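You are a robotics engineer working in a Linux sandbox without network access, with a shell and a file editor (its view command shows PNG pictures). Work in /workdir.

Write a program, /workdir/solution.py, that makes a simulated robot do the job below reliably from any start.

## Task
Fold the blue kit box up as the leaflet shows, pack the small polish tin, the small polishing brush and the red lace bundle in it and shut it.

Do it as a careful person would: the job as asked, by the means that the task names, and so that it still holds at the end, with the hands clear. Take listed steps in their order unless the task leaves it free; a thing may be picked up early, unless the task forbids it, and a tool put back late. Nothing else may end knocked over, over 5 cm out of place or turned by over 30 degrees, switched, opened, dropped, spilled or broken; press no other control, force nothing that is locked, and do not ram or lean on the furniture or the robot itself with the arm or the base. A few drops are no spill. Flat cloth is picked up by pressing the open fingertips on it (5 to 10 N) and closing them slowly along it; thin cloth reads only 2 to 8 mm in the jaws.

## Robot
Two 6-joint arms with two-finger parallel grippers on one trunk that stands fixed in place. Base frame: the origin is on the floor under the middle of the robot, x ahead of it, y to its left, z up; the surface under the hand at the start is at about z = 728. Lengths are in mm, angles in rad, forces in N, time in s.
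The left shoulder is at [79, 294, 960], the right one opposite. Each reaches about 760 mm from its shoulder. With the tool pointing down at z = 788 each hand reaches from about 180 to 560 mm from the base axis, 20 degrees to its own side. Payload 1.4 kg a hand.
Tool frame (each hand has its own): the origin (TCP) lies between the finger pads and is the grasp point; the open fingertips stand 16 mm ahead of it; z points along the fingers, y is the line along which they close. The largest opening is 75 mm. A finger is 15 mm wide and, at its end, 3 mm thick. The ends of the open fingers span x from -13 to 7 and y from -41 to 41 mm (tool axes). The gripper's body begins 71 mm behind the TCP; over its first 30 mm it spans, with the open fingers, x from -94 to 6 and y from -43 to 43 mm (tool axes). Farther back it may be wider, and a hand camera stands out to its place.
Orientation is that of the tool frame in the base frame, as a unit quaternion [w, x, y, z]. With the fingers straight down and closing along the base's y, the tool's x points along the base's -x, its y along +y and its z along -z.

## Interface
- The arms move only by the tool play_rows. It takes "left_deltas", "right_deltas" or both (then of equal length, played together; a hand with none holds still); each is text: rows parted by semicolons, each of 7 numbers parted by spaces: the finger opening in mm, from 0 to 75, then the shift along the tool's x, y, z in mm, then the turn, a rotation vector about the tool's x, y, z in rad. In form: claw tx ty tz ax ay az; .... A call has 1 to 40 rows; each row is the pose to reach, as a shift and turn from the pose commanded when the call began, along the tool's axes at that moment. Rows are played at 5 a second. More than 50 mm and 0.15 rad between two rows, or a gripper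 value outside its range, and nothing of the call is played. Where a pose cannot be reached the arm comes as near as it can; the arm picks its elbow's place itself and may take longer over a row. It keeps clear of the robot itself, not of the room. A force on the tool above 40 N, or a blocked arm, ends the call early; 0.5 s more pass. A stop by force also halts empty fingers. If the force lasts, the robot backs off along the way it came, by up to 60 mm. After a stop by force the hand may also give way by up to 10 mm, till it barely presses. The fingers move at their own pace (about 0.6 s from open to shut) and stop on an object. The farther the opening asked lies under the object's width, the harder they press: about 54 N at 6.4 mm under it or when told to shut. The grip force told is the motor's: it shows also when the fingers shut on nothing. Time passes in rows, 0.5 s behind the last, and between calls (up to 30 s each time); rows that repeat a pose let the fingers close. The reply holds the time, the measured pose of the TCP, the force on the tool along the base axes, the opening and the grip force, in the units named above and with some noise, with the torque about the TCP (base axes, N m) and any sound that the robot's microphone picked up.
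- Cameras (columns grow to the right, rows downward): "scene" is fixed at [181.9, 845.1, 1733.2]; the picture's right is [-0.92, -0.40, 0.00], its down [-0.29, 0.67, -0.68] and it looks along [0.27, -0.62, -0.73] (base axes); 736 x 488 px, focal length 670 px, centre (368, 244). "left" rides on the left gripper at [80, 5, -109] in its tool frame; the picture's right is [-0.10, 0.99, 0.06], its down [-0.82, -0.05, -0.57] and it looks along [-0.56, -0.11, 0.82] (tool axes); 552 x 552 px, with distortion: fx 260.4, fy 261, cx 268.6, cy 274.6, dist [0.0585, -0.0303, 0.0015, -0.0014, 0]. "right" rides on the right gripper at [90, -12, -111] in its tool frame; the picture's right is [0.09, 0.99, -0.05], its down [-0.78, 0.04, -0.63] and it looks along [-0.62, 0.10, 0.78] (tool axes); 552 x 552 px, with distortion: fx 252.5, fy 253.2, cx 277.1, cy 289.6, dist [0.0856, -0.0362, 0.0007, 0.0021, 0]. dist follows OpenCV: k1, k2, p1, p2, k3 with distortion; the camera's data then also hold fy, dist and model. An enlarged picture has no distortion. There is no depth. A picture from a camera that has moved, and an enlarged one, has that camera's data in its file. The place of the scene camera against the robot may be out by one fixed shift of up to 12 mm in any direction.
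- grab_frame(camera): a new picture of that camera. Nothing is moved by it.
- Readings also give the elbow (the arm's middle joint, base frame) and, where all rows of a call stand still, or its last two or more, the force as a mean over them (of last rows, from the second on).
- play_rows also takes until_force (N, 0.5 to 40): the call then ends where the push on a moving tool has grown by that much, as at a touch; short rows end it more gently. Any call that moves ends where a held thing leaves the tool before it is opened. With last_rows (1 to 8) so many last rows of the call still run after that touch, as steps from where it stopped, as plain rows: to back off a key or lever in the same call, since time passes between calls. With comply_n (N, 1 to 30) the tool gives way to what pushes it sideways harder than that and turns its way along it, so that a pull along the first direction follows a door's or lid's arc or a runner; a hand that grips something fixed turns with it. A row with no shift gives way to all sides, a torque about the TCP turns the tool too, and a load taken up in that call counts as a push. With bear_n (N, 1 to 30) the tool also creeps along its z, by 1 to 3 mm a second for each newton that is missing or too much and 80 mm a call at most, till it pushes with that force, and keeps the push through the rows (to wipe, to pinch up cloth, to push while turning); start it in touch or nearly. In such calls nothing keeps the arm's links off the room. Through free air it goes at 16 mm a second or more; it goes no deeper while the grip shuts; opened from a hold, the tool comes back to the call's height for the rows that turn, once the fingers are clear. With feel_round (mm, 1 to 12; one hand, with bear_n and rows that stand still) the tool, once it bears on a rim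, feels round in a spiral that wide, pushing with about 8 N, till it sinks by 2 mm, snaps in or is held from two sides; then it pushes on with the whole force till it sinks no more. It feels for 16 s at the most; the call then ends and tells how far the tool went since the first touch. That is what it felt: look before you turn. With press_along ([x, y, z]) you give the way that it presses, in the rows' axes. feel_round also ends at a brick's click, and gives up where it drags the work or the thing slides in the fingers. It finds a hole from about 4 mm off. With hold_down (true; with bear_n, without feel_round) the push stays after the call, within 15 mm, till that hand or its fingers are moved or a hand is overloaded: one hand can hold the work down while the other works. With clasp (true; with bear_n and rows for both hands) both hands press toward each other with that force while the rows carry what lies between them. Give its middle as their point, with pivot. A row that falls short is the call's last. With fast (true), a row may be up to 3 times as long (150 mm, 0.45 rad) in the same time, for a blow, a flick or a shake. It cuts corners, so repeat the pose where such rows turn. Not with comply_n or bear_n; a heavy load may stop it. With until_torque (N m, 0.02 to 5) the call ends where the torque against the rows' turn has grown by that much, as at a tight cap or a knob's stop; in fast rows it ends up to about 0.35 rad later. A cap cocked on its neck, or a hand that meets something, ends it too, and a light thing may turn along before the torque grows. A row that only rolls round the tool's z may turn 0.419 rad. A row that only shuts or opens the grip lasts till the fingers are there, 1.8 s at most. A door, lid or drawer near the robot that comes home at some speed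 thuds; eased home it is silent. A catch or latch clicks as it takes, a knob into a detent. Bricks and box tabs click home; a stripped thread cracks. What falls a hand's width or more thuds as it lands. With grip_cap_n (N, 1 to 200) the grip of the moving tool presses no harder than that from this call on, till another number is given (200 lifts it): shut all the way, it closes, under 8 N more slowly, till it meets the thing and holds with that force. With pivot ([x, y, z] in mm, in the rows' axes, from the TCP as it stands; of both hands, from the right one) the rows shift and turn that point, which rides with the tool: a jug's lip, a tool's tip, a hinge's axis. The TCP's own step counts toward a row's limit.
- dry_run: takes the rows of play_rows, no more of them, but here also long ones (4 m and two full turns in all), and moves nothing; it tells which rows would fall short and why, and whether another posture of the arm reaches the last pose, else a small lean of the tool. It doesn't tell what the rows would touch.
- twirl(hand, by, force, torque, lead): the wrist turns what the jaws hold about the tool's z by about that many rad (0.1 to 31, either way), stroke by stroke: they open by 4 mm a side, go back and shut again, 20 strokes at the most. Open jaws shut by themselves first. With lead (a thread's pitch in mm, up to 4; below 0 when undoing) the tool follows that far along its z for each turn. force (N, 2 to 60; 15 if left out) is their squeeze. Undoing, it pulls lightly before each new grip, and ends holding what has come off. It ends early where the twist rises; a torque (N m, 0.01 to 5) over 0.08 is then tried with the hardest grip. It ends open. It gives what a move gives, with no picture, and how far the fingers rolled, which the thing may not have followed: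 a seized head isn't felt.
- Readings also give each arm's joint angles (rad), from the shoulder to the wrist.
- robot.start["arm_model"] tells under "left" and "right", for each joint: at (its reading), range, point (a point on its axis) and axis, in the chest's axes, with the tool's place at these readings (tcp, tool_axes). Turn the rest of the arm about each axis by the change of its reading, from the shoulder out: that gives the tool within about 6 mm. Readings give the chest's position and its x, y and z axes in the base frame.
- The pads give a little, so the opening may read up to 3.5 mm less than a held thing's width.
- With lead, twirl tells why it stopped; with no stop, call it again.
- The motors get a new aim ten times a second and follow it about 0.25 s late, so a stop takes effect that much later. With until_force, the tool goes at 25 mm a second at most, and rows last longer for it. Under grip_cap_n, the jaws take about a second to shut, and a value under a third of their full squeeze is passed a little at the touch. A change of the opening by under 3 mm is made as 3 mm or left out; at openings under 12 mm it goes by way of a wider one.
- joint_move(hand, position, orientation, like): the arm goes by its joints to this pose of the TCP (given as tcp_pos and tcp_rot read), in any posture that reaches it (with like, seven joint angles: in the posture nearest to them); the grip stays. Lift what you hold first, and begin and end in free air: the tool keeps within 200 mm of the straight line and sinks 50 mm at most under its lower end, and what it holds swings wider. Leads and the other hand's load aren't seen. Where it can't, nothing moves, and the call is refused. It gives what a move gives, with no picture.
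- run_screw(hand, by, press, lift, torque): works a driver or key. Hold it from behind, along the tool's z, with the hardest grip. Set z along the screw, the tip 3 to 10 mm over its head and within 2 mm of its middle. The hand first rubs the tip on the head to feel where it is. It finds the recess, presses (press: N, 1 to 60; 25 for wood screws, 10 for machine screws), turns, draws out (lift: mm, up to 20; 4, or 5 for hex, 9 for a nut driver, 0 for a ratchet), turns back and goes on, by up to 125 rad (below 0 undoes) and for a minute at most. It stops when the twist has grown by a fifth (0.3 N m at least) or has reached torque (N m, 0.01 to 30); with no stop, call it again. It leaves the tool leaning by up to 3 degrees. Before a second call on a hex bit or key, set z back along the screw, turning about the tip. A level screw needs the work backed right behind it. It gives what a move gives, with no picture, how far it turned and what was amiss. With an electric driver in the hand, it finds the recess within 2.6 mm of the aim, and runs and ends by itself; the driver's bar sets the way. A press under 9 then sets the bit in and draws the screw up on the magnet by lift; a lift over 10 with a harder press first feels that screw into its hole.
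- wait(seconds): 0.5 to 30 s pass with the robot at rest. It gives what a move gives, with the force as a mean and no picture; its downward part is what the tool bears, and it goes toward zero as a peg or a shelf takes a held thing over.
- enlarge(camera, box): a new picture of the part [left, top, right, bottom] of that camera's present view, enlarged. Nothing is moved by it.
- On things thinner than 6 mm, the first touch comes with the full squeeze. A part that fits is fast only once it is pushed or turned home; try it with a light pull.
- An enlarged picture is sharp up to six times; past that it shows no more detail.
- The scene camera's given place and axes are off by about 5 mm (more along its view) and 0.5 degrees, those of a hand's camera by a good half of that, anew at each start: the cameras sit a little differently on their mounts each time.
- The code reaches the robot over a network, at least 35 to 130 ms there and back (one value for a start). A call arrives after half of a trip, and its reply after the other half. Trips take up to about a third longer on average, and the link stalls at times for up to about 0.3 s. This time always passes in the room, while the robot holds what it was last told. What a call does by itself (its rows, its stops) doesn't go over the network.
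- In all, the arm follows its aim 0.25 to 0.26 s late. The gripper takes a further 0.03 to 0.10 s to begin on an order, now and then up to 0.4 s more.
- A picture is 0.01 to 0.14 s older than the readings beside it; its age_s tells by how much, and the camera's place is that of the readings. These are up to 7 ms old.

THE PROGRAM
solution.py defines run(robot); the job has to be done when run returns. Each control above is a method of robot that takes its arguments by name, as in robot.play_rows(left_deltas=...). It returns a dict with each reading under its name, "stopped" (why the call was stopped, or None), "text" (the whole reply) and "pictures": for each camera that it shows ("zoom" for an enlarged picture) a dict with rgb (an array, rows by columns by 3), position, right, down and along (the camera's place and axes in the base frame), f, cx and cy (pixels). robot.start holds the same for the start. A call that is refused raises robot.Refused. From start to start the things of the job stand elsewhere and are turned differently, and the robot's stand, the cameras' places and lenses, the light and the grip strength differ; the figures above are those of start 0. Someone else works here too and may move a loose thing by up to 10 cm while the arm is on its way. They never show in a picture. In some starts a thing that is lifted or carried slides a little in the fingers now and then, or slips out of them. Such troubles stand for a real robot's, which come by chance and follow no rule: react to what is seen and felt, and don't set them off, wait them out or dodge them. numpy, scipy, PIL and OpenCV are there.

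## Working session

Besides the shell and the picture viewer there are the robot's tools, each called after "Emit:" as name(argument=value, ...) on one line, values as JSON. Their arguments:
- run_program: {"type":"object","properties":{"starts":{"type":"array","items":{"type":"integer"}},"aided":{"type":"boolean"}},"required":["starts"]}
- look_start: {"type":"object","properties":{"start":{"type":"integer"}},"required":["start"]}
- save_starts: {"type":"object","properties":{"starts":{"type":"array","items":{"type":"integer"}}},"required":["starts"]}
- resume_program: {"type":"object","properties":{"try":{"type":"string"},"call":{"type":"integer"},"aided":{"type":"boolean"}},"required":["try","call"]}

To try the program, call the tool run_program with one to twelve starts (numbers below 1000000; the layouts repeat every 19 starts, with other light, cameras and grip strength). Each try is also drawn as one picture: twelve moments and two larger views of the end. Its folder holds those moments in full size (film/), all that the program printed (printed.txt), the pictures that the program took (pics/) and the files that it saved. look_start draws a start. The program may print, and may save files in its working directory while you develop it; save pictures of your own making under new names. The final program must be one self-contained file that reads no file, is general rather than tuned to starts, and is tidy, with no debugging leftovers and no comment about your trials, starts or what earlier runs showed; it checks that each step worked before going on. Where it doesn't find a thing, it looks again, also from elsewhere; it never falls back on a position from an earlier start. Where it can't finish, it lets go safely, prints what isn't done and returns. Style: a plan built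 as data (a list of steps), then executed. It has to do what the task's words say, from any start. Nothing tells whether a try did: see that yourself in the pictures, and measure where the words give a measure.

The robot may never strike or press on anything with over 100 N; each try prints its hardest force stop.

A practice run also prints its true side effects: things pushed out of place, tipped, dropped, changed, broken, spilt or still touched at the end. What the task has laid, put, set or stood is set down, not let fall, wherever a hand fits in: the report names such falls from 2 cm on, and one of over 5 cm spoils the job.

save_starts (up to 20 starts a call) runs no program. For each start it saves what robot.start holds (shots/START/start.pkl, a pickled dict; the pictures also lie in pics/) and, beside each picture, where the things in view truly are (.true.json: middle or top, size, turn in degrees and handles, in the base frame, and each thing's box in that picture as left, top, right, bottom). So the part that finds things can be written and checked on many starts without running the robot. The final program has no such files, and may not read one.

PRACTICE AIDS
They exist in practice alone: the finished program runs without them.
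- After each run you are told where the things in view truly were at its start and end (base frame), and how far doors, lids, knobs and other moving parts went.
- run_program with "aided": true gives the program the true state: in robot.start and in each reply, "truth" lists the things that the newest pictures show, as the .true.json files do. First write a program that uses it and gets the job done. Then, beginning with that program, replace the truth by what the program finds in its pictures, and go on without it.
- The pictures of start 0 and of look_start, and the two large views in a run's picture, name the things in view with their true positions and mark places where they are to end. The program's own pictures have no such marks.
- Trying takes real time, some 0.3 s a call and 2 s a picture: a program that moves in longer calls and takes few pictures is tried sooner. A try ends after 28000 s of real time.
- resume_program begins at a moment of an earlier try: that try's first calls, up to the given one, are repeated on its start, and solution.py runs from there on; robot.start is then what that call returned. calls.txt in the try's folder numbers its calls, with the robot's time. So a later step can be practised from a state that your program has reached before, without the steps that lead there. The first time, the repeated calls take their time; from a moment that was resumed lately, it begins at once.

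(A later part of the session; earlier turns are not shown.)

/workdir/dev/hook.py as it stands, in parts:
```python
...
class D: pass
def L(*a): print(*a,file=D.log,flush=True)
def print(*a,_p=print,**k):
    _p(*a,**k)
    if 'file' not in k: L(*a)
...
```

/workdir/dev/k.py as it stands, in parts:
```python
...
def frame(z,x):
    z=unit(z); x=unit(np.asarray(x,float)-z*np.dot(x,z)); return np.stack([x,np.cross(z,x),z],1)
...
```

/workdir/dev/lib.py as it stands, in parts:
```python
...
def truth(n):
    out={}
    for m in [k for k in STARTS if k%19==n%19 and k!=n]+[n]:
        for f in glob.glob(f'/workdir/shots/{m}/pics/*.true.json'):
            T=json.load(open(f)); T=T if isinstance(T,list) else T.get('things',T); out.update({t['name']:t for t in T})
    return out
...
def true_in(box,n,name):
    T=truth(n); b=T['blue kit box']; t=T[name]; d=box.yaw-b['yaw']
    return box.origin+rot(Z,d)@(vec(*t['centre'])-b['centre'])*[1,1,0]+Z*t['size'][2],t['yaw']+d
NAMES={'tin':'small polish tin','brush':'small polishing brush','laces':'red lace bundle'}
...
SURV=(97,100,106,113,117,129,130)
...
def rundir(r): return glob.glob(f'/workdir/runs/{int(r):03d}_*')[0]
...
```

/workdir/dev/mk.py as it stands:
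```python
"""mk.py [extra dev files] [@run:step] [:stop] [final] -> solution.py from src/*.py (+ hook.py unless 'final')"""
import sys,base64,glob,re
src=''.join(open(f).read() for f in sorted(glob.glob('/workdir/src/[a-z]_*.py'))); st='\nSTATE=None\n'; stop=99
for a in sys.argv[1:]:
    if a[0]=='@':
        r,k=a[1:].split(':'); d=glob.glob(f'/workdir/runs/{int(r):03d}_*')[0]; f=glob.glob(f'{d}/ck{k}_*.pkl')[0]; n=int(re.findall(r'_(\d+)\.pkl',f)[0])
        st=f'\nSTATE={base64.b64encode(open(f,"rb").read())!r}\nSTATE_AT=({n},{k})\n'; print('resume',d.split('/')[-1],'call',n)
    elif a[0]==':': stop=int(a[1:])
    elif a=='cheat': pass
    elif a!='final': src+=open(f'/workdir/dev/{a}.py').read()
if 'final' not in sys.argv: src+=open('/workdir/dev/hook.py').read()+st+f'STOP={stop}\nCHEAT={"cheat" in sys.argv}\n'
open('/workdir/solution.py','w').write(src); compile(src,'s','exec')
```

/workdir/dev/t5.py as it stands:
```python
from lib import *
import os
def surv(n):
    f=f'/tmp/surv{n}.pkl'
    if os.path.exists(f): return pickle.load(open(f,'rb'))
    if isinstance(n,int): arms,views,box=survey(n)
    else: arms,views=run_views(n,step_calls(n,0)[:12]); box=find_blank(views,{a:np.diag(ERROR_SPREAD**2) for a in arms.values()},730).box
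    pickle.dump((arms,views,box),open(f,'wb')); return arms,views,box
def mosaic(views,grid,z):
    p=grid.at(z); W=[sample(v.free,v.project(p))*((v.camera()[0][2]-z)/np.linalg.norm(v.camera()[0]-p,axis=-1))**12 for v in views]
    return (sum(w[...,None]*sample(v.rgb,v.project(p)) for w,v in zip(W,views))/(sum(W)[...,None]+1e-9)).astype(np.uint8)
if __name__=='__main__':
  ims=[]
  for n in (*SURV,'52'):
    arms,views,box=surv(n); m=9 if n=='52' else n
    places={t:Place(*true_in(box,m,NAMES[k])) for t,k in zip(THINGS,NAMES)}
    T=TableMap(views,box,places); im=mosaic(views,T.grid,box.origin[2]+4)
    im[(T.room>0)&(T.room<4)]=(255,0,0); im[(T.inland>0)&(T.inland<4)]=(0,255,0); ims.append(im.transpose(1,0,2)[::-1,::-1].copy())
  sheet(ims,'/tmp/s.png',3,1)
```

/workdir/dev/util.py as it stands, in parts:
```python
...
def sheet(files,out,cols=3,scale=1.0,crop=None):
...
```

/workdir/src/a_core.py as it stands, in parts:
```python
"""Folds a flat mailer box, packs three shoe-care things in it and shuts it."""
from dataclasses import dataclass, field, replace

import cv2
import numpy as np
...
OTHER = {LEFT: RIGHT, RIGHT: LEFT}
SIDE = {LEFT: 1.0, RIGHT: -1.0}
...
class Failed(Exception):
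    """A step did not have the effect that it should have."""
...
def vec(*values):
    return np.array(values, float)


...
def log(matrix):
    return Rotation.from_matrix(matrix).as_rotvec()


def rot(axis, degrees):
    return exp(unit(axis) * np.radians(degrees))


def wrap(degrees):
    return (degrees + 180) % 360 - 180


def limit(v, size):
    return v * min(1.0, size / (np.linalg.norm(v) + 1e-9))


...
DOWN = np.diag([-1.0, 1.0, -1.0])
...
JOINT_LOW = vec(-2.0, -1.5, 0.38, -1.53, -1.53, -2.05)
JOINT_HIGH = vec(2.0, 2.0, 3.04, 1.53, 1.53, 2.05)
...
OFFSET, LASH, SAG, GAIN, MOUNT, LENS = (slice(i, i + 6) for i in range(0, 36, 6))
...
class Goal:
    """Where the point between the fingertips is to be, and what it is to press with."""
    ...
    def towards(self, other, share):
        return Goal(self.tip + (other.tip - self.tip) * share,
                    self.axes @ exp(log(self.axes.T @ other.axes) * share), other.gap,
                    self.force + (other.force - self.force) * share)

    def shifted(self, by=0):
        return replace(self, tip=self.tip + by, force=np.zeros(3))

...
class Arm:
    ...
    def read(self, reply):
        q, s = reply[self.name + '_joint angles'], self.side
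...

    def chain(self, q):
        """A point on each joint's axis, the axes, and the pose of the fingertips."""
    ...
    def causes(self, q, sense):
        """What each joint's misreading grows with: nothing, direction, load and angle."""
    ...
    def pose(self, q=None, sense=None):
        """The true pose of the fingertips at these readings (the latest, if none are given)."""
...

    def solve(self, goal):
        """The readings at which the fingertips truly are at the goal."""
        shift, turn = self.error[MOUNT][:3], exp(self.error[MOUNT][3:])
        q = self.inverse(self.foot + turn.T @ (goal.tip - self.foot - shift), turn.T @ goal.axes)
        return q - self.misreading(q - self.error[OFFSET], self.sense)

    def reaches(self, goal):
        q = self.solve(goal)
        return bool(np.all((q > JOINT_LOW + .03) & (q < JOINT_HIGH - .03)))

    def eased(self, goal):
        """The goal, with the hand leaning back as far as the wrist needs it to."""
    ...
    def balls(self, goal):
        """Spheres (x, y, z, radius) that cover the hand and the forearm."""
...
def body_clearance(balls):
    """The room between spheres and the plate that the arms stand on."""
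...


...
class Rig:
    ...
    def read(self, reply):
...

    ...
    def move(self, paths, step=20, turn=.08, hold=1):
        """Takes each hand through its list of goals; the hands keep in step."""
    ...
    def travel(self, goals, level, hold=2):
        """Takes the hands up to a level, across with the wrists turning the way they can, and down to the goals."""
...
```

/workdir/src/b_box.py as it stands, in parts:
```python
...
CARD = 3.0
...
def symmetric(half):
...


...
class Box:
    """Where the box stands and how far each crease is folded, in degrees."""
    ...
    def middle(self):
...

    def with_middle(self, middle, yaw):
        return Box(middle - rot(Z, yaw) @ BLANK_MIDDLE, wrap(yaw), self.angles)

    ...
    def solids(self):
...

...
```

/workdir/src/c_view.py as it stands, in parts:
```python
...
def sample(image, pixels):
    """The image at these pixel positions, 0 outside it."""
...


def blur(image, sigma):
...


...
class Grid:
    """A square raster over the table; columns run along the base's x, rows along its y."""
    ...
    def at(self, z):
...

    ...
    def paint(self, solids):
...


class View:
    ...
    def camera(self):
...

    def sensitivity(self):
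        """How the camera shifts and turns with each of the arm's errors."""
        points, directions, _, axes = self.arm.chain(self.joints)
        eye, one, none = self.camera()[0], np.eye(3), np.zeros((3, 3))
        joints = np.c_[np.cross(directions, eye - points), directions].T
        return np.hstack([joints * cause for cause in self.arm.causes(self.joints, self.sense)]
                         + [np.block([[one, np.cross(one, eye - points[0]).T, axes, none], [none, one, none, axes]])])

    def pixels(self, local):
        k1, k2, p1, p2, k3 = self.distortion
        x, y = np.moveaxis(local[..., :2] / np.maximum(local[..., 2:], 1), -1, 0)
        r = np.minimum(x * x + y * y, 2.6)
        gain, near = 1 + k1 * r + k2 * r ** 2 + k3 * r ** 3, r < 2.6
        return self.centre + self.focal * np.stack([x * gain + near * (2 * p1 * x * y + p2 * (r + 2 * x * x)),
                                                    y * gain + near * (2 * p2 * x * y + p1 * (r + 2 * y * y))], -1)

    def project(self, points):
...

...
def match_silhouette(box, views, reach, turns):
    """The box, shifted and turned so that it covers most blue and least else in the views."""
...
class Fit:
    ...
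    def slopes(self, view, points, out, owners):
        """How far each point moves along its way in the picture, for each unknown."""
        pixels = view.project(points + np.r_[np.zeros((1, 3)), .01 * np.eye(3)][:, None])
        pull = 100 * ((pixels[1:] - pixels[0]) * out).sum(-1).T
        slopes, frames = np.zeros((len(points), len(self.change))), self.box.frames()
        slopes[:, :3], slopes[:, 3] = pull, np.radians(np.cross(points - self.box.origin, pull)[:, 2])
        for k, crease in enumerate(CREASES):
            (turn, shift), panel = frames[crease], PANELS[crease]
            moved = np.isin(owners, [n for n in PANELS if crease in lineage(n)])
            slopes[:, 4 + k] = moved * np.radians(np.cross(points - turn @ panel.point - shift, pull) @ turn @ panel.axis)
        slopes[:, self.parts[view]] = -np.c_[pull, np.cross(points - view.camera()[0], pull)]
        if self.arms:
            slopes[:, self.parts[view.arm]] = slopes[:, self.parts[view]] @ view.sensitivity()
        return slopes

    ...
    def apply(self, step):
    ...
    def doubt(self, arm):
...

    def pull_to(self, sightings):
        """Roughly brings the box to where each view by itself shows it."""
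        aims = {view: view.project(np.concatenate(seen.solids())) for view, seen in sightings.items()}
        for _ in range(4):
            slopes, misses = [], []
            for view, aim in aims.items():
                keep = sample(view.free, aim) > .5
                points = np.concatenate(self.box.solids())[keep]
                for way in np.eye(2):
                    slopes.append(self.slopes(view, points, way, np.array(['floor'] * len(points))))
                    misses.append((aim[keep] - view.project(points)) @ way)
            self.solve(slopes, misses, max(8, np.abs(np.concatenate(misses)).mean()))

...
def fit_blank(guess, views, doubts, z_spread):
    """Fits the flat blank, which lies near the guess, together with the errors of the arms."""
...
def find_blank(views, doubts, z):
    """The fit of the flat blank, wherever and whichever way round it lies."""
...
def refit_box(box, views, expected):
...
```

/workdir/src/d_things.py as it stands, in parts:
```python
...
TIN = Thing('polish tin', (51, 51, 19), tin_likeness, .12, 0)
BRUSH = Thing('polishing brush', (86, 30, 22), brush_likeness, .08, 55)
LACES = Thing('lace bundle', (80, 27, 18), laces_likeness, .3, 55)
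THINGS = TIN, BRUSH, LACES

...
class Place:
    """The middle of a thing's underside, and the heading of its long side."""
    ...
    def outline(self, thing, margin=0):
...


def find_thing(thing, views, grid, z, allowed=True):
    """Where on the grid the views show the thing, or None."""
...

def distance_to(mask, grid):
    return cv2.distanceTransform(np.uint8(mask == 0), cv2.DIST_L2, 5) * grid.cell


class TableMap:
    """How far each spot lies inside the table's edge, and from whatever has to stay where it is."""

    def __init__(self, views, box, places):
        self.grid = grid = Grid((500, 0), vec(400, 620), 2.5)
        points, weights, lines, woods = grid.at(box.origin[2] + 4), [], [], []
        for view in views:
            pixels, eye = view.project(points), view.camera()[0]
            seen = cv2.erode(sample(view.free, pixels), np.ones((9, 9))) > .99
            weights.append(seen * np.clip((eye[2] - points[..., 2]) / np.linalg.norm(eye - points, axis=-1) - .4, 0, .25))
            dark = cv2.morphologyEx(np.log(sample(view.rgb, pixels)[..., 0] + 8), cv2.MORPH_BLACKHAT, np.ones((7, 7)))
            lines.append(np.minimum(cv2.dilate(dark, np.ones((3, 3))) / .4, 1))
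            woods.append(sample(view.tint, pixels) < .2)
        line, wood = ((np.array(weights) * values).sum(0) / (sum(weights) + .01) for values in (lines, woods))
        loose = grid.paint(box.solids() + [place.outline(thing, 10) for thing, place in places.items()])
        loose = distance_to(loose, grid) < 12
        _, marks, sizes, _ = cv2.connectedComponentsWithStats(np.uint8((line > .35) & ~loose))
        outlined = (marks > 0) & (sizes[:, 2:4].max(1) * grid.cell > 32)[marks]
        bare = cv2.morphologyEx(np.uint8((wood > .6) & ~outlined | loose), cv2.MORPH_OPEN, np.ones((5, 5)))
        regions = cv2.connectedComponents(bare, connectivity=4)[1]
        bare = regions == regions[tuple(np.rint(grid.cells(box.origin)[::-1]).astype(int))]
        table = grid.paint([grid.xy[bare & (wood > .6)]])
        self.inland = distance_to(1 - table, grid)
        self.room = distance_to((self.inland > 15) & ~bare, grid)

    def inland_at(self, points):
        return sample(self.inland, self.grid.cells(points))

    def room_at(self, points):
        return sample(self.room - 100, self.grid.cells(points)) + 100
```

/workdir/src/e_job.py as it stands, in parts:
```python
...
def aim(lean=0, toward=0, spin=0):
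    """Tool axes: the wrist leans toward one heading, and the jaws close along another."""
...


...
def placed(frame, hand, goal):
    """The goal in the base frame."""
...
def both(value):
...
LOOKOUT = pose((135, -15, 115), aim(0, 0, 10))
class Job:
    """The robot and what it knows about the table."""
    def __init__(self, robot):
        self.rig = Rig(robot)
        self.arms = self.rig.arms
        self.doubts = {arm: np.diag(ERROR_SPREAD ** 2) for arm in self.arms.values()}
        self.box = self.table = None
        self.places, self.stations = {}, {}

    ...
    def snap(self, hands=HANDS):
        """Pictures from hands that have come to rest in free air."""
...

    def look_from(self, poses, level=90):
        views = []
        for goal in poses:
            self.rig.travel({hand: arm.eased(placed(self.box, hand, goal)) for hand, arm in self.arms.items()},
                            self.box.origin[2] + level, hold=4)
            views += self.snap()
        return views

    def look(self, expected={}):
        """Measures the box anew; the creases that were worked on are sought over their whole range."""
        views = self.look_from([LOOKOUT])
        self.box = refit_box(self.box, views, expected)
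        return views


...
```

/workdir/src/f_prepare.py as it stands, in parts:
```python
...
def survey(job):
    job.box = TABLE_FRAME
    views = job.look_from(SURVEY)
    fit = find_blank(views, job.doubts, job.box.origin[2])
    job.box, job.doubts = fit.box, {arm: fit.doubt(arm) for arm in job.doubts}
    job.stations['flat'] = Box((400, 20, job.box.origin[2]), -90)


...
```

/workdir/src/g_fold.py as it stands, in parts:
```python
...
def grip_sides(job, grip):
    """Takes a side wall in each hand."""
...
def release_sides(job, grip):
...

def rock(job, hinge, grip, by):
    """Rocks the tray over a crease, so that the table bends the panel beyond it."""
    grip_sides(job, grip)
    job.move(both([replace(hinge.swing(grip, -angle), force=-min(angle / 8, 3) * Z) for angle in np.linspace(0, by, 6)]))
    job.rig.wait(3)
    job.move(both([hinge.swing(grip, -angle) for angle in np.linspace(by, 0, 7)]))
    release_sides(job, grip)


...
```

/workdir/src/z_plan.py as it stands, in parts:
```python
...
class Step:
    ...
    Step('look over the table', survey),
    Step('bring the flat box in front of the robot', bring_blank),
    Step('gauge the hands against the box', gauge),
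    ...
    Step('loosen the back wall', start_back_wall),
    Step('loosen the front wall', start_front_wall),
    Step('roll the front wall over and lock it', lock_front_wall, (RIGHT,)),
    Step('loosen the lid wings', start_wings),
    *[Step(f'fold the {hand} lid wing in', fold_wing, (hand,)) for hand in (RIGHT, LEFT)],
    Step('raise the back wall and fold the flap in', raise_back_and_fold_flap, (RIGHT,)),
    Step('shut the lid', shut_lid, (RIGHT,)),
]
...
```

View /tmp/s.png

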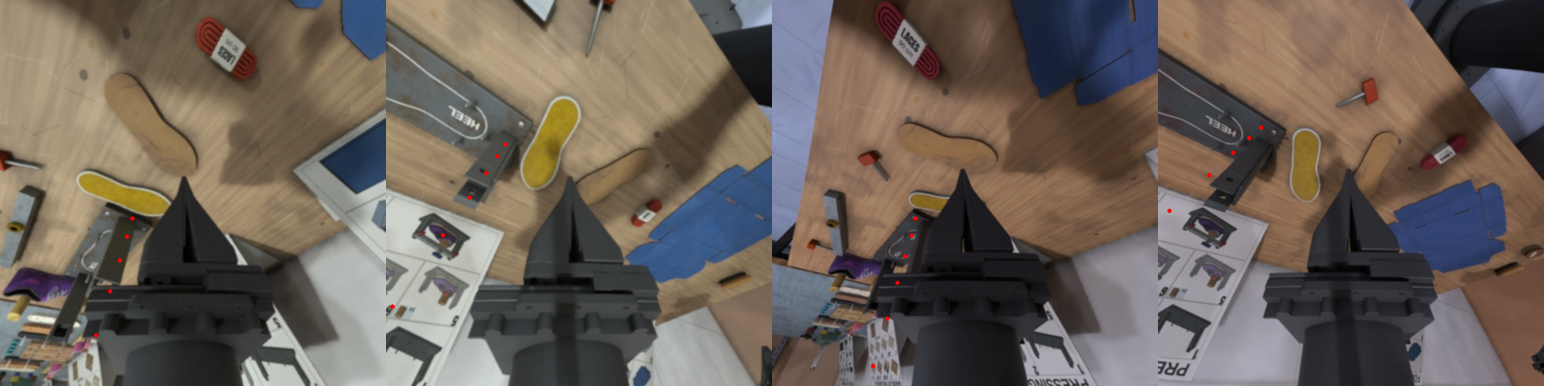

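```bash
cd /workdir && python3 - <<'E'
s=open('/workdir/src/d_things.py').read()
s=s[:s.index("def distance_to")]+'''def distance_to(mask, grid):
    """How far each cell lies outside the mask; below 0 inside it."""
    return grid.cell * sum(sign * np.minimum(cv2.distanceTransform(np.uint8(part), cv2.DIST_L2, 5), 200)
                           for sign, part in ((1, mask == 0), (-1, mask != 0)))


class TableMap:
    """How far each spot lies inside the table's edge, from what has to stay put, and from what may be tall."""
    grid = Grid((540, 0), vec(370, 620), 2.5)

    def __init__(self, views, box, places):
        grid = self.grid
        points, weights, lines, woods = grid.at(box.origin[2] + 4), [], [], []
        for view in views:
            pixels, eye = view.project(points), view.camera()[0]
            seen = cv2.erode(sample(view.free, pixels), np.ones((9, 9))) > .99
            weights.append(seen * np.clip((eye[2] - points[..., 2]) / np.linalg.norm(eye - points, axis=-1) - .4, 0, .25))
            light = np.log(blur(sample(view.rgb, pixels)[..., 0], .6) + 8)
            line = np.maximum(cv2.morphologyEx(light, cv2.MORPH_BLACKHAT, np.ones((7, 7))), 1.3 * np.hypot(*np.gradient(light)))
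            lines.append(np.minimum(cv2.dilate(line, np.ones((3, 3))), .4))
            woods.append(sample(view.tint, pixels) < .2)
        line, wood = ((np.array(weights) * values).sum(0) / (sum(weights) + .01) for values in (lines, woods))
        loose = self.away_from(box.solids() + [place.outline(thing, 10) for thing, place in places.items()]) < 12
        _, marks, sizes, _ = cv2.connectedComponentsWithStats(np.uint8((line > .13) & ~loose))
        lengths = sizes[:, 2:4].max(1) * grid.cell
        outlined = (marks > 0) & (lengths > 32)[marks]
        outlined |= grid.paint([grid.xy[marks == k] for k in np.flatnonzero((lengths > 32) & (lengths < 230))]) > 0
        bare = cv2.morphologyEx(np.uint8((wood > .6) & ~outlined | loose), cv2.MORPH_OPEN, np.ones((5, 5)))
        regions = cv2.connectedComponents(bare, connectivity=4)[1]
        bare = regions == regions[tuple(np.rint(grid.cells(box.middle)[::-1]).astype(int))]
        self.inland = -distance_to(grid.paint([grid.xy[bare & (wood > .6)]]), grid)
        self.room = distance_to((self.inland > 15) & ~bare, grid)
        self.headroom = distance_to(cv2.morphologyEx(np.uint8((wood < .6) & ~loose), cv2.MORPH_OPEN, np.ones((11, 11))), grid)

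    def away_from(self, outlines):
        return distance_to(self.grid.paint(outlines), self.grid)

    def short(self, distances, points, least):
        """By how much the worst point of each set falls short of the least distance."""
        cells = np.clip(np.rint(self.grid.cells(points)).astype(int), 0, np.subtract(self.grid.shape[::-1], 1))
        return np.maximum(least - distances[cells[..., 1], cells[..., 0]], 0).max(-1)
'''
s=s.replace('''def distance_to(mask''','''def find_things(things, views, box):
    """The places of those of the things that the views show beside the box."""
    grid, z = Grid((490, 20), vec(310, 570), 3), box.origin[2]
    taken, places = box.solids(), {}
    for thing in things:
        place = find_thing(thing, views, grid, z, distance_to(grid.paint(taken), grid) > 10)
        if place:
            places[thing] = place
            taken.append(place.outline(thing))
    return places


def distance_to(mask''')
s=s.replace("THINGS = TIN, BRUSH, LACES","THINGS = LACES, BRUSH, TIN")
open('/workdir/src/d_things.py','w').write(s)

s=open('/workdir/src/c_view.py').read()
a=s.index("    def sensitivity(self):"); b=s.index("    def pixels(self")
s=s[:a]+s[b:]
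s=s.replace("view.sensitivity()","view.arm.sensitivity(view.joints, view.sense, view.camera()[0])")
s=s.replace('''    def pull_to(self''','''    def touch(self, arm, height):
        """Takes in that the fingertips now stand this high over the table."""
        tip, slope = arm.pose()[0], np.zeros(len(self.change))
        slope[2] = -1
        slope[self.parts[arm]][:LENS.start] = arm.sensitivity(arm.joints, arm.sense, tip)[2, :LENS.start]
        self.weight = self.weight + np.outer(slope, slope) / .3 ** 2
        self.apply(np.linalg.solve(self.weight, slope) * (self.box.origin[2] + height - tip[2]) / .3 ** 2)

    def pull_to(self''')
open('/workdir/src/c_view.py','w').write(s)

s=open('/workdir/src/a_core.py').read()
s=s.replace('''    def solve(self, goal):''','''    def sensitivity(self, q, sense, point):
        """How a point on the hand shifts and turns with each of the errors."""
        points, directions, _, axes = self.chain(q)
        joints, one, none = np.c_[np.cross(directions, point - points), directions].T, np.eye(3), np.zeros((3, 3))
        return np.hstack([joints * cause for cause in self.causes(q, sense)]
                         + [np.block([[one, np.cross(one, point - self.foot).T, axes, none], [none, one, none, axes]])])

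    def solve(self, goal):''')
s=s.replace('''    def reaches(self, goal):
        q = self.solve(goal)
        return bool(np.all((q > JOINT_LOW + .03) & (q < JOINT_HIGH - .03)))
''','''    def strain(self, goal):
        """0 where the goal is reached with ease; grows as joints near their ends or the hand the robot's body."""
        q = self.solve(goal)
        return (100 * np.maximum(np.maximum(q - JOINT_HIGH, JOINT_LOW - q) + (0, 0, .15, .06, .06, .06), 0).sum()
                + max(12 - body_clearance(self.balls(goal)), 0))
''')
open('/workdir/src/a_core.py','w').write(s)

s=open('/workdir/src/b_box.py').read()
s=s.replace('''    def with_middle(self''','''    def spread(self, points):
        """Points on the table, from the box frame to the base frame."""
        return points @ self.axes[:2, :2].T + self.origin[:2]

    def is_near(self, other, shift, turn):
        return np.linalg.norm((self.origin - other.origin)[:2]) < shift and abs(wrap(self.yaw - other.yaw)) < turn

    def with_middle(self''')
open('/workdir/src/b_box.py','w').write(s)
E
git init -q . 2>/dev/null; mv src/f_prepare.py src/g_prepare.py; mv src/g_fold.py src/h_fold.py
cat > src/f_carry.py <<'E'


# ---------------------------------------------------------- carrying things

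TABLE_FRAME = Box((0, 0, 730), -90)
ASIDE = pose((330, 300, 200), aim())
GRIP_HEIGHT = 5.0


@dataclass
class Grip:
    """A way to hold a thing: the hand, its heading against the thing's, and its lean along and across the thing."""
    hand: str
    turn: float
    pitch: float
    roll: float

    def goal(self, place, gap=0, height=0):
        axes = rot(Z, place.heading + self.turn) @ rot(X, self.roll) @ rot(Y, self.pitch) @ DOWN
        return Goal(place.at + (GRIP_HEIGHT + 5 + .15 * abs(self.roll) + height) * Z + 5 * axes[:, 2], axes, gap)


def choose_grip(job, thing, targets, hands=HANDS):
    """The easiest grip that takes the thing from where it lies to one of the targets: its cost, it and that target."""
    place, options = job.places[thing], []
    leans = sorted(product((0, 10, -10, 20, -20, 30, -30), (0, 10, -10, 20, -20)), key=lambda lean: abs(lean[0]) + 3 * abs(lean[1]))
    for hand, turn in product(hands, range(0, 360, 30 if thing is TIN else 180)):
        arm = job.arms[hand]
        for pitch, roll in leans:
            grip = Grip(hand, turn, pitch, roll)
            goal = grip.goal(place, 75)
            cost = 20 * arm.strain(goal) + abs(pitch) + 3 * abs(roll) + 3 * abs(arm.solve(goal)[5])
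            cost += .1 * abs(place.at[1] - arm.foot[1])
            if not options or cost < min(option[0] for option in options):
                for rank, target in enumerate(targets(hand)):
                    options.append((cost + 20 * arm.strain(replace(grip, roll=0).goal(target, 60)) + .1 * rank, grip, target))
    return min(options, key=lambda option: option[0])


def look_closely(job, thing, grip):
    """Brings the hand over the thing and finds it anew, until it lies where it was last seen."""
    arm, z = job.arms[grip.hand], job.box.origin[2]
    for _ in range(4):
        last = job.places[thing]
        above = grip.goal(last, 75, 65)
        job.rig.travel({grip.hand: arm.eased(above), OTHER[grip.hand]: placed(TABLE_FRAME, OTHER[grip.hand], ASIDE)}, z + 100, hold=4)
        views, grid = job.snap([grip.hand]), Grid(last.at, 120, 3)
        others = [place.outline(other) for other, place in job.places.items() if other is not thing]
        place = find_thing(thing, views, grid, z, distance_to(grid.paint(others), grid) > 5)
        if not place:
            raise Failed(f'the {thing.name} is no longer where it was seen')
        if thing is TIN:
            place.heading = last.heading
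        place.heading = last.heading + wrap(2 * (place.heading - last.heading)) / 2
        job.places[thing] = place
        if np.linalg.norm(place.at - last.at) < 25 and abs(place.heading - last.heading) < 12:
            return True
        return False


def move_thing(job, thing, targets, height, spare):
    """Carries the thing at a height to the easiest of the targets, sets it down and opens the jaws by the spare."""
    for _ in range(4):
        _, grip, target = choose_grip(job, thing, targets)
        if look_closely(job, thing, grip):
            break
    hand, place, width = grip.hand, job.places[thing], thing.size[1]
    arm, wide, tight = job.arms[hand], min(width + 28, 75), width - 12
    job.rig.move({hand: [arm.eased(grip.goal(place, wide, 30)), grip.goal(place, wide)]}, step=10, hold=2)
    job.rig.move({hand: [grip.goal(place, tight)]}, hold=4)
    if abs(arm.gap - width) > 7:
        raise Failed(f'the {thing.name} is not between the fingers')
    level = replace(grip, roll=0)
    job.rig.travel({hand: level.goal(target, tight, 12)}, grip.goal(place, 0, height).tip[2])
    job.rig.move({hand: [level.goal(target, tight)]}, step=5, hold=2)
    if abs(arm.gap - width) > 7:
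        raise Failed(f'the {thing.name} slipped out')
    job.rig.move({hand: [level.goal(target, width + spare)]}, hold=3)
    job.rig.move({hand: [arm.eased(level.goal(target, width + spare, 60))]}, step=12)
    job.places[thing] = target


def pack(job, thing):
    def berths(hand):
        columns = [-SIDE[hand] * thing.column, SIDE[hand] * thing.column]
        spots = [job.box.origin + job.box.axes @ (column, 4, CARD) for column in columns]
        spot = next(spot for spot in spots if all(
            np.linalg.norm(place.at - spot) > 30 for other, place in job.places.items() if other is not thing))
        turns = (0, 30, -30, 60, -60, 90, -90, 120, -120, 150, -150, 180) if thing is TIN else (0, 180)
        return [Place(spot, job.box.yaw + 90 + turn) for turn in turns]

    move_thing(job, thing, berths, 60, 9)
    job.look()
E
cat > src/g_prepare.py <<'E'


# ------------------------------------------------------------ getting ready

SURVEY = [pose((130, 380, 190), aim(0, 0, -20)), ASIDE, pose((400, 420, 225), aim(0, 0, 90)),
          pose((400, 550, 230), aim(15, -90, 90)), pose((180, 550, 220), aim(15, -90, 90)), pose((180, 440, 200), aim(0, 0, 90))]
GAUGING = [pose((130, 0, 120), aim(0, 0, 20)), pose((130, -40, 60), aim(10, 0, 90)), pose((100, 0, 80), aim(45, 20, 20)),
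           pose((130, 150, 70), aim(45, -30, 40)), pose((110, 40, 100), aim(35, -50, 40)), pose((110, 30, 50), aim(20, -40, -10))]


def around(half):
    """Points all along a symmetric outline."""
    corners = np.array(symmetric(half), float)
    return np.concatenate([np.linspace(a, b, 1 + int(np.linalg.norm(b - a) / 20), endpoint=False)
                           for a, b in zip(corners, np.roll(corners, -1, 0))])


BLANK_ZONE = around([(92, -163), (141, -110), (141, 100), (129, 214), (77, 271)])
FINGER_ZONE = around([(92, -163), (165, -115), (165, 115), (129, 214), (77, 271)])
HAND_ZONE = around([(100, -170), (190, -125), (222, -15), (222, 95), (195, 235), (100, 275)])


def survey(job):
    job.box = TABLE_FRAME
    views = job.look_from(SURVEY)
    fit = find_blank(views, job.doubts, job.box.origin[2])
    job.box, job.doubts = fit.box, {arm: fit.doubt(arm) for arm in job.doubts}
    job.places = find_things(THINGS, views, job.box)
    job.table = TableMap(views, job.box, job.places)
    choose_stations(job)
    choose_turning_point(job)


def choose_stations(job):
    """Where the box is to stand for the sides, for the front wall and for the lid."""
    def overhang(origins, *half):
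        return table.short(table.inland, origins[:, None] + TABLE_FRAME.spread(symmetric([*half])), 0)

    table, z = job.table, job.box.origin[2]
    origins = Grid((400, 10), vec(70, 70), 4).xy.reshape(-1, 2)
    cost = (np.linalg.norm(origins - (402, 10), axis=1) + 4 * overhang(origins, (40, -105)) + 10 * overhang(origins, (165, -15))
            + 20 * table.short(table.room, origins[:, None] + TABLE_FRAME.spread(FINGER_ZONE), 10))
    x, y = origins[cost.argmin()]
    nearer = np.array([(ahead, y) for ahead in np.arange(396, max(x, 400), 2)])
    lid = nearer[np.argmin(nearer[:, 0] + 10 * overhang(nearer, (95, -72))), 0]
    job.stations = {name: Box((ahead, y, z), -90) for name, ahead in (('sides', x), ('front', max(x, 402)), ('lid', lid))}


def way_through(start, turning_point, end):
    """Poses of the blank as it slides to the turning point, turns there and slides on."""
    turn, via = wrap(end.yaw - start.yaw), vec(*turning_point, start.origin[2])
    return ([start.with_middle(middle, start.yaw) for middle in np.linspace(start.middle, via, 4)]
            + [start.with_middle(via, start.yaw + part) for part in np.linspace(0, turn, 2 + int(abs(turn) / 10))]
            + [start.with_middle(middle, end.yaw) for middle in np.linspace(via, end.middle, 4)])


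def choose_turning_point(job):
    def cost(point):
        swept = np.concatenate([box.spread(BLANK_ZONE) for box in way_through(start, point, end)[1:]])
        return (30 * table.short(table.room, swept, 15) + 10 * table.short(table.inland, point[None], 90)
                + 5 * max(np.linalg.norm(point - (420, 0)) - 130, 0) + table.short(things, swept, 10)
                + np.hypot(np.linalg.norm(point - start.middle[:2]), np.linalg.norm(point - end.middle[:2])))

    table, start, end = job.table, job.box, job.stations['sides']
    things = table.away_from([place.outline(thing) for thing, place in job.places.items()])
    job.turning_point = min(Grid((start.middle + end.middle) / 2, 120, 12).xy.reshape(-1, 2), key=cost)


def parking_places(job, thing, needed):
    """For each hand, the best free places near the thing."""
    table, place = job.table, job.places[thing]
    others = table.away_from([spot.outline(other) for other, spot in job.places.items() if other is not thing])
    spots, found = Grid((440, 0), vec(190, 560), 8).xy.reshape(-1, 2), {hand: [] for hand in HANDS}
    for heading in place.heading + np.arange(0, 180, 30):
        outlines = spots[:, None] + Place(np.zeros(3), heading).outline(thing)
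        cost = (np.linalg.norm(spots - place.at[:2], axis=1) + .2 * abs(wrap(2 * (heading - place.heading)))
                + 30 * table.short(needed, outlines, 12) + 30 * table.short(table.inland, outlines, 30)
                + 30 * table.short(np.minimum(table.room, others), outlines, 22) + 5 * table.short(table.headroom, outlines, 60))
        for hand, arm in job.arms.items():
            total = cost + 10 * np.maximum(np.abs(np.linalg.norm(spots - arm.foot[:2], axis=1) - 370) - 130, 0)
            found[hand].append((total.min(), spots[total.argmin()], heading))
    return {hand: [Place(vec(*spot, place.at[2]), heading + turn) for cost, spot, heading in sorted(options, key=lambda o: o[0])
                   for turn in (0, 180) if cost < min(o[0] for o in options) + 120] for hand, options in found.items()}


def make_room(job, thing):
    """Sets the thing aside if it lies where the blank or the hands will pass."""
    way = way_through(job.box, job.turning_point, job.stations['sides'])
    needed = job.table.away_from([box.spread(BLANK_ZONE) for box in way] + [box.spread(HAND_ZONE) for box in job.stations.values()])
    if job.table.short(needed, job.places[thing].outline(thing), 3):
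        move_thing(job, thing, parking_places(job, thing, needed).get, 32, 16)


def slide(job, stops):
    """Both hands press on the blank and slide it through the stops."""
    def pressing(hand, box, height=CARD):
        tip = box.middle + rot(Z, wrap(box.yaw - halfway)) @ (0, 88 * SIDE[hand], height)
        return job.arms[hand].eased(replace(placed(TABLE_FRAME, hand, pose(tip, aim(18, 0, 60))), tip=tip))

    boxes = [job.box] + stops
    halfway = job.box.yaw + wrap(stops[-1].yaw - job.box.yaw) / 2
    job.rig.travel({hand: pressing(hand, job.box, 15) for hand in HANDS}, job.box.origin[2] + 70)
    paths = {}
    for hand in HANDS:
        goals = [pressing(hand, box, 1) for box in boxes]
        paths[hand] = [goals[0], replace(goals[0], force=-5 * Z)]
        for last, goal in zip(goals, goals[1:]):
            force = 2 * limit(goal.tip - last.tip, 1) - 5 * Z
            paths[hand] += [replace(last.towards(goal, .3), force=force), replace(goal, force=force)]
    job.rig.move(paths, step=10, hold=3)
    job.rig.move({hand: [replace(path[-1], force=-3 * Z), path[-1].shifted(), path[-1].shifted(20 * Z)] for hand, path in paths.items()})


def find_blank_again(job):
    ahead = np.clip(job.box.middle[0] - 40, 330, 420)
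    views = job.look_from([pose((140, ahead, 170), aim(0, 0, 15))], TABLE_FRAME)
    job.box = refit_box(match_silhouette(job.box, views, 150, range(-45, 46, 3))[0], views, {})


def bring_blank(job):
    """Slides and turns the blank to its station, 60 degrees at a time."""
    station = job.stations['sides']
    for _ in range(7):
        find_blank_again(job)
        if job.box.is_near(station, 7, 2.5):
            return
        stops = [station]
        if not job.box.is_near(station, 30, 10):
            way = way_through(job.box, job.turning_point, station)
            stops = [box for last, box in zip(way, way[1:]) if abs(wrap(box.yaw - job.box.yaw)) < 62 and not box.is_near(last, 2, 1)]
        slide(job, stops)
        job.box = stops[-1]
    raise Failed('the flat box does not follow the hands')


def gauge(job):
    """Learns from pictures of the blank, and by touching it, where the fingertips truly are."""
    fit = fit_blank(job.box, job.look_from(GAUGING, job.box, 50), job.doubts, 3)
    job.travel(both(pose((120, 0, 15), aim())), 50)
    job.move(both([pose((120, 0, 0), aim()), pose((120, 0, 0), aim(), 0, -3 * Z)]), step=5, hold=3)
    for arm in job.arms.values():
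        fit.touch(arm, CARD - .3)
    job.doubts = {arm: fit.doubt(arm) for arm in job.doubts}
    job.move(both([pose((120, 0, CARD), aim()), pose((120, 0, 25), aim())]))
E
python3 - <<'E'
import re
s=open('/workdir/src/e_job.py').read()
s=s.replace("def look_from(self, poses, level=90):","def look_from(self, poses, frame, level=90):")
s=s.replace('''arm.eased(placed(self.box, hand, goal)) for hand, arm in self.arms.items()},
                            self.box.origin[2] + level, hold=4)''','''arm.eased(placed(frame, hand, goal)) for hand, arm in self.arms.items()},
                            frame.origin[2] + level, hold=4)''')
s=s.replace("self.look_from([LOOKOUT])","self.look_from([LOOKOUT], self.box)")
s=s.replace("self.box = self.table = None","self.box = self.table = self.turning_point = None")
open('/workdir/src/e_job.py','w').write(s)
s=open('/workdir/src/g_prepare.py').read()
s=s.replace('''    job.box = TABLE_FRAME
    views = job.look_from(SURVEY)
    fit = find_blank(views, job.doubts, job.box.origin[2])''','''    views = job.look_from(SURVEY, TABLE_FRAME)
    fit = find_blank(views, job.doubts, TABLE_FRAME.origin[2])''')
open('/workdir/src/g_prepare.py','w').write(s)
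s=open('/workdir/src/a_core.py').read()
s=s.replace("from dataclasses import dataclass, field, replace\n","from dataclasses import dataclass, field, replace\nfrom itertools import product\n")
open('/workdir/src/a_core.py','w').write(s)
s=open('/workdir/src/h_fold.py').read()
s=s.replace('''def rock(job''','''def carry_tray(job, station):
    """Lifts the tray a little by its sides and sets it on its station."""
    station, grip = job.stations[station], pose((98, 0, 22), aim(12, -90))
    if job.box.is_near(station, 10, 4):
        return
    grip_sides(job, grip)
    job.move(both([grip.shifted(3 * Z)]))
    job.box = Box((*station.origin[:2], job.box.origin[2]), station.yaw, job.box.angles)
    job.move(both([grip.shifted(3 * Z), grip]), step=8, turn=.04, hold=3)
    release_sides(job, grip)
    job.look()


def rock(job''')
open('/workdir/src/h_fold.py','w').write(s)
s=open('/workdir/src/z_plan.py').read()
s=s.replace('''    Step('bring the flat''','''    *[Step(f'set the {thing.name} out of the way', make_room, (thing,)) for thing in THINGS],
    Step('bring the flat''')
s=s.replace('''    Step('loosen the front wall''','''    Step('move the tray to where the front wall can be worked', carry_tray, ('front',)),
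    Step('loosen the front wall''')
s=s.replace('''    Step('loosen the lid wings''','''    Step('move the tray to where the lid can be worked', carry_tray, ('lid',)),
    Step('loosen the lid wings''')
s=s.replace('''    Step('shut the lid''','''    *[Step(f'pack the {thing.name}', pack, (thing,)) for thing in (TIN, BRUSH, LACES)],
    Step('shut the lid''')
open('/workdir/src/z_plan.py','w').write(s)
E
cat > dev/t10.py <<'E'
from t5 import *
def planpic(job,views):
    T=job.table; im=mosaic(views,T.grid,job.box.origin[2]+4); c=lambda p:np.rint(T.grid.cells(p)).astype(np.int32)
    im[(T.room>0)&(T.room<4)]=(255,0,0); im[(T.inland>0)&(T.inland<4)]=(0,255,0)
    way=way_through(job.box,job.turning_point,job.stations['sides'])
    needed=T.away_from([b.spread(BLANK_ZONE) for b in way]+[b.spread(HAND_ZONE) for b in job.stations.values()]); im[(needed>0)&(needed<4)]=(255,255,0)
    cv2.polylines(im,[c(job.stations['sides'].spread(BLANK_ZONE))],True,(255,255,255))
    print(' st',[s.origin[:2] for s in job.stations.values()],'via',job.turning_point,'short',T.short(T.room,np.concatenate([b.spread(BLANK_ZONE) for b in way]),15))
    for t in list(job.places):
        p=job.places[t]; cv2.polylines(im,[c(p.outline(t))],True,(0,255,255))
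        if T.short(needed,p.outline(t),3):
            cost,g,q=choose_grip(job,t,parking_places(job,t,needed).get); print('  park',t.name,p.at,q.at,round(cost),g)
            job.places[t]=q; cv2.polylines(im,[c(q.outline(t))],True,(255,0,255)); cv2.line(im,tuple(c(p.at).tolist()),tuple(c(q.at).tolist()),(255,0,255))
    return im.transpose(1,0,2)[::-1,::-1].copy()
if __name__=='__main__':
  ims=[]
  for n in [int(a[1:]) if a[0]=='s' else a for a in sys.argv[1:]] or (*SURV,'52'):
    arms,views,box=surv(n); m=int(rundir(n).split('start')[-1]) if isinstance(n,str) else n; t0=time.time()
    job=Job.__new__(Job); job.arms=arms; job.box=box; job.places=find_things(THINGS,views,box)
    print(n,[(t.name,(job.places[t].at-true_in(box,m,NAMES[k])[0])[:2] if t in job.places else None) for t,k in zip((TIN,BRUSH,LACES),NAMES)])
    job.table=TableMap(views,box,job.places); choose_stations(job); choose_turning_point(job); ims.append(planpic(job,views))
  sheet(ims,'/tmp/s.png',3,1)
E
cd dev && sed -i 's/for m in \[k for k in STARTS if k%19==n%19 and k!=n\]+\[n\]:/for m in [k for k in STARTS if k%19==n%19 and k!=n]+[n]:/' lib.py && time python3 t10.py
```

```text
97 [('polish tin', None), ('polishing brush', array([1.3, 0.1])), ('lace bundle', array([-0.5, -0.6]))]
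 st [array([402.,   8.]), array([402.,   8.]), array([396.,   8.])] via [487.4 -29.3] short 29.0
  park lace bundle [465.  149.  731.1] [ 314.  -320.   731.1] 76 Grip(hand='right', turn=0, pitch=-30, roll=0)
100 [('polish tin', array([-1.4,  7.3])), ('polishing brush', array([ 2.9, -0.7])), ('lace bundle', array([-1. ,  2.2]))]
 st [array([402.,  16.]), array([402.,  16.]), array([396.,  16.])] via [462.9  96.1] short 0.0
  park lace bundle [ 349.  -143.   730.3] [ 338.  -248.   730.3] 17 Grip(hand='right', turn=180, pitch=0, roll=0)
106 [('polish tin', array([ 2.9, -0.5])), ('polishing brush', array([ 1. , -0.9])), ('lace bundle', array([-1.4,  2.3]))]
 st [array([374.,   4.]), array([402.,   4.]), array([396.,   4.])] via [418.3  11.6] short 5.0
113 [('polish tin', array([-2. , -0.3])), ('polishing brush', array([-5.3,  1.7])), ('lace bundle', array([0.6, 0.9]))]
 st [array([402.,   8.]), array([402.,   8.]), array([396.,   8.])] via [389.5  52.4] short 0.0
  park lace bundle [ 455.  -186.   729.2] [ 554.  -328.   729.2] 12 Grip(hand='right', turn=0, pitch=0, roll=0)
  park polish tin [568.  238.  729.2] [554.  264.  729.2] 11 Grip(hand='left', turn=270, pitch=0, roll=0)
117 [('polish tin', array([13.6, -7.8])), ('polishing brush', array([7.6, 3.2])), ('lace bundle', array([ 0.5, -2.2]))]
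 st [array([346.,  16.]), array([402.,  16.]), array([396.,  16.])] via [380.6  43.1] short 30.0
  park polishing brush [ 298.  -182.   726.6] [ 530.  -256.   726.6] 16 Grip(hand='right', turn=0, pitch=0, roll=0)
129 [('polish tin', array([-3.6, -0.3])), ('polishing brush', array([ 0.5, -1.1])), ('lace bundle', array([ 1.8, -0.2]))]
 st [array([402.,   8.]), array([402.,   8.]), array([396.,   8.])] via [479.3  -1. ] short 0.0
  park polishing brush [443. 228. 732.] [402. 264. 732.] 9 Grip(hand='left', turn=180, pitch=0, roll=0)
  park polish tin [674. 183. 732.] [546. 256. 732.] 88 Grip(hand='left', turn=240, pitch=10, roll=20)
130 [('polish tin', None), ('polishing brush', array([ 0.5, -0.8])), ('lace bundle', array([0.6, 0.6]))]
 st [array([354.,  20.]), array([402.,  20.]), array([396.,  20.])] via [338.9  38.5] short 17.5
  park lace bundle [440.  -68.  731.1] [ 370.  -272.   731.1] 24 Grip(hand='right', turn=0, pitch=0, roll=0)
52 [('polish tin', array([3.8, 0.2])), ('polishing brush', array([-0.1,  1.2])), ('lace bundle', array([2.6, 0.3]))]
 st [array([402.,   8.]), array([402.,   8.]), array([396.,   8.])] via [448.9  -8.9] short 0.0
  park lace bundle [339.  196.  734.4] [458.  264.  734.4] 12 Grip(hand='left', turn=0, pitch=0, roll=0)
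real	0m41.832s
user	0m40.934s
sys	0m1.250s
```

View /tmp/s.png

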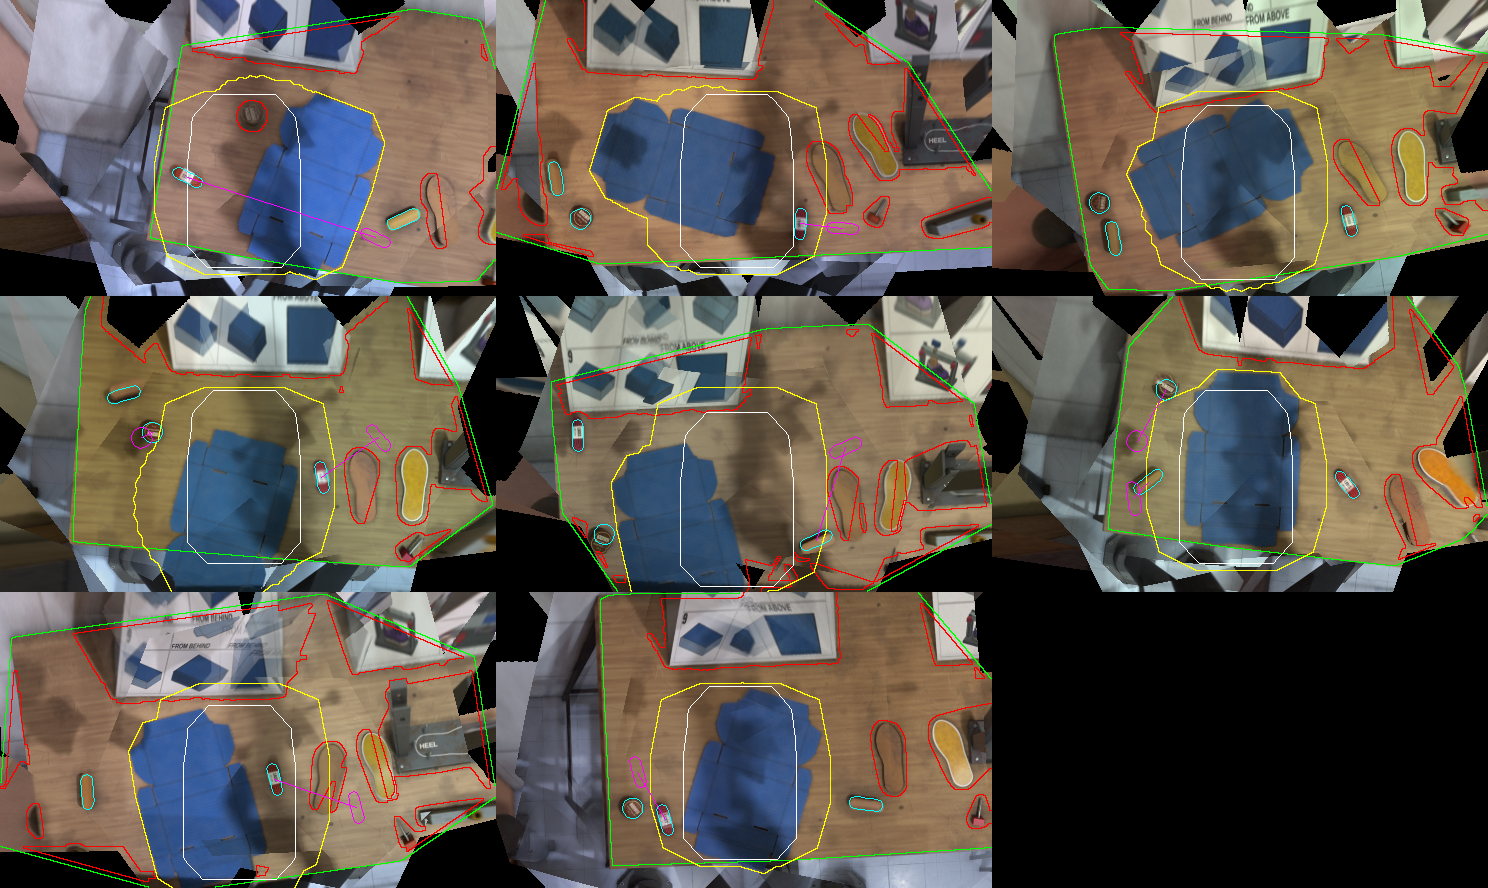

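```bash
cd /workdir && cat >> dev/hook.py <<'E'
_find_thing=find_thing
def find_thing(thing,views,grid,z,*a):
    p=_find_thing(thing,views,grid,z,*a); t=D.robot.truth.get(NAMES[thing.name])
    L('  find',thing.name,len(views),p and (p.at[:2],int(p.heading)),t and (t['centre'],t['yaw']),p and t and (p.at-t['centre'])[:2]); return p
E
cat > dev/lg.sh <<'E'
#!/bin/bash
# lg.sh run [from [to]] : summary or detailed log of steps
f=$(ls -d /workdir/runs/$(printf %03d $1)_*)/log.txt
if [ -z "$2" ]; then echo "== $f"; awk '/^##/{s=$2; next} /fit [0-9]/{ if ($0 ~ /\([+-][0-9][0-9]|\([+-][6-9]/) print s, $0; next} /fit end/{e=$0; next} /^    [0-9]/{ if ($0 ~ /!!/) {match($0,/!!.*/); print s, $1, $2, substr($0,RSTART)}; next} {print s, $0} END{print e}' $f | cut -c1-200
else awk -v a=$2 -v b=${3:-$2} '/^##/{s=$2+0} s>=a&&s<=b&&!/fit end/' $f | cut -c1-190; fi
E
chmod +x dev/lg.sh; python3 dev/mk.py
```

```text
(no output)
```

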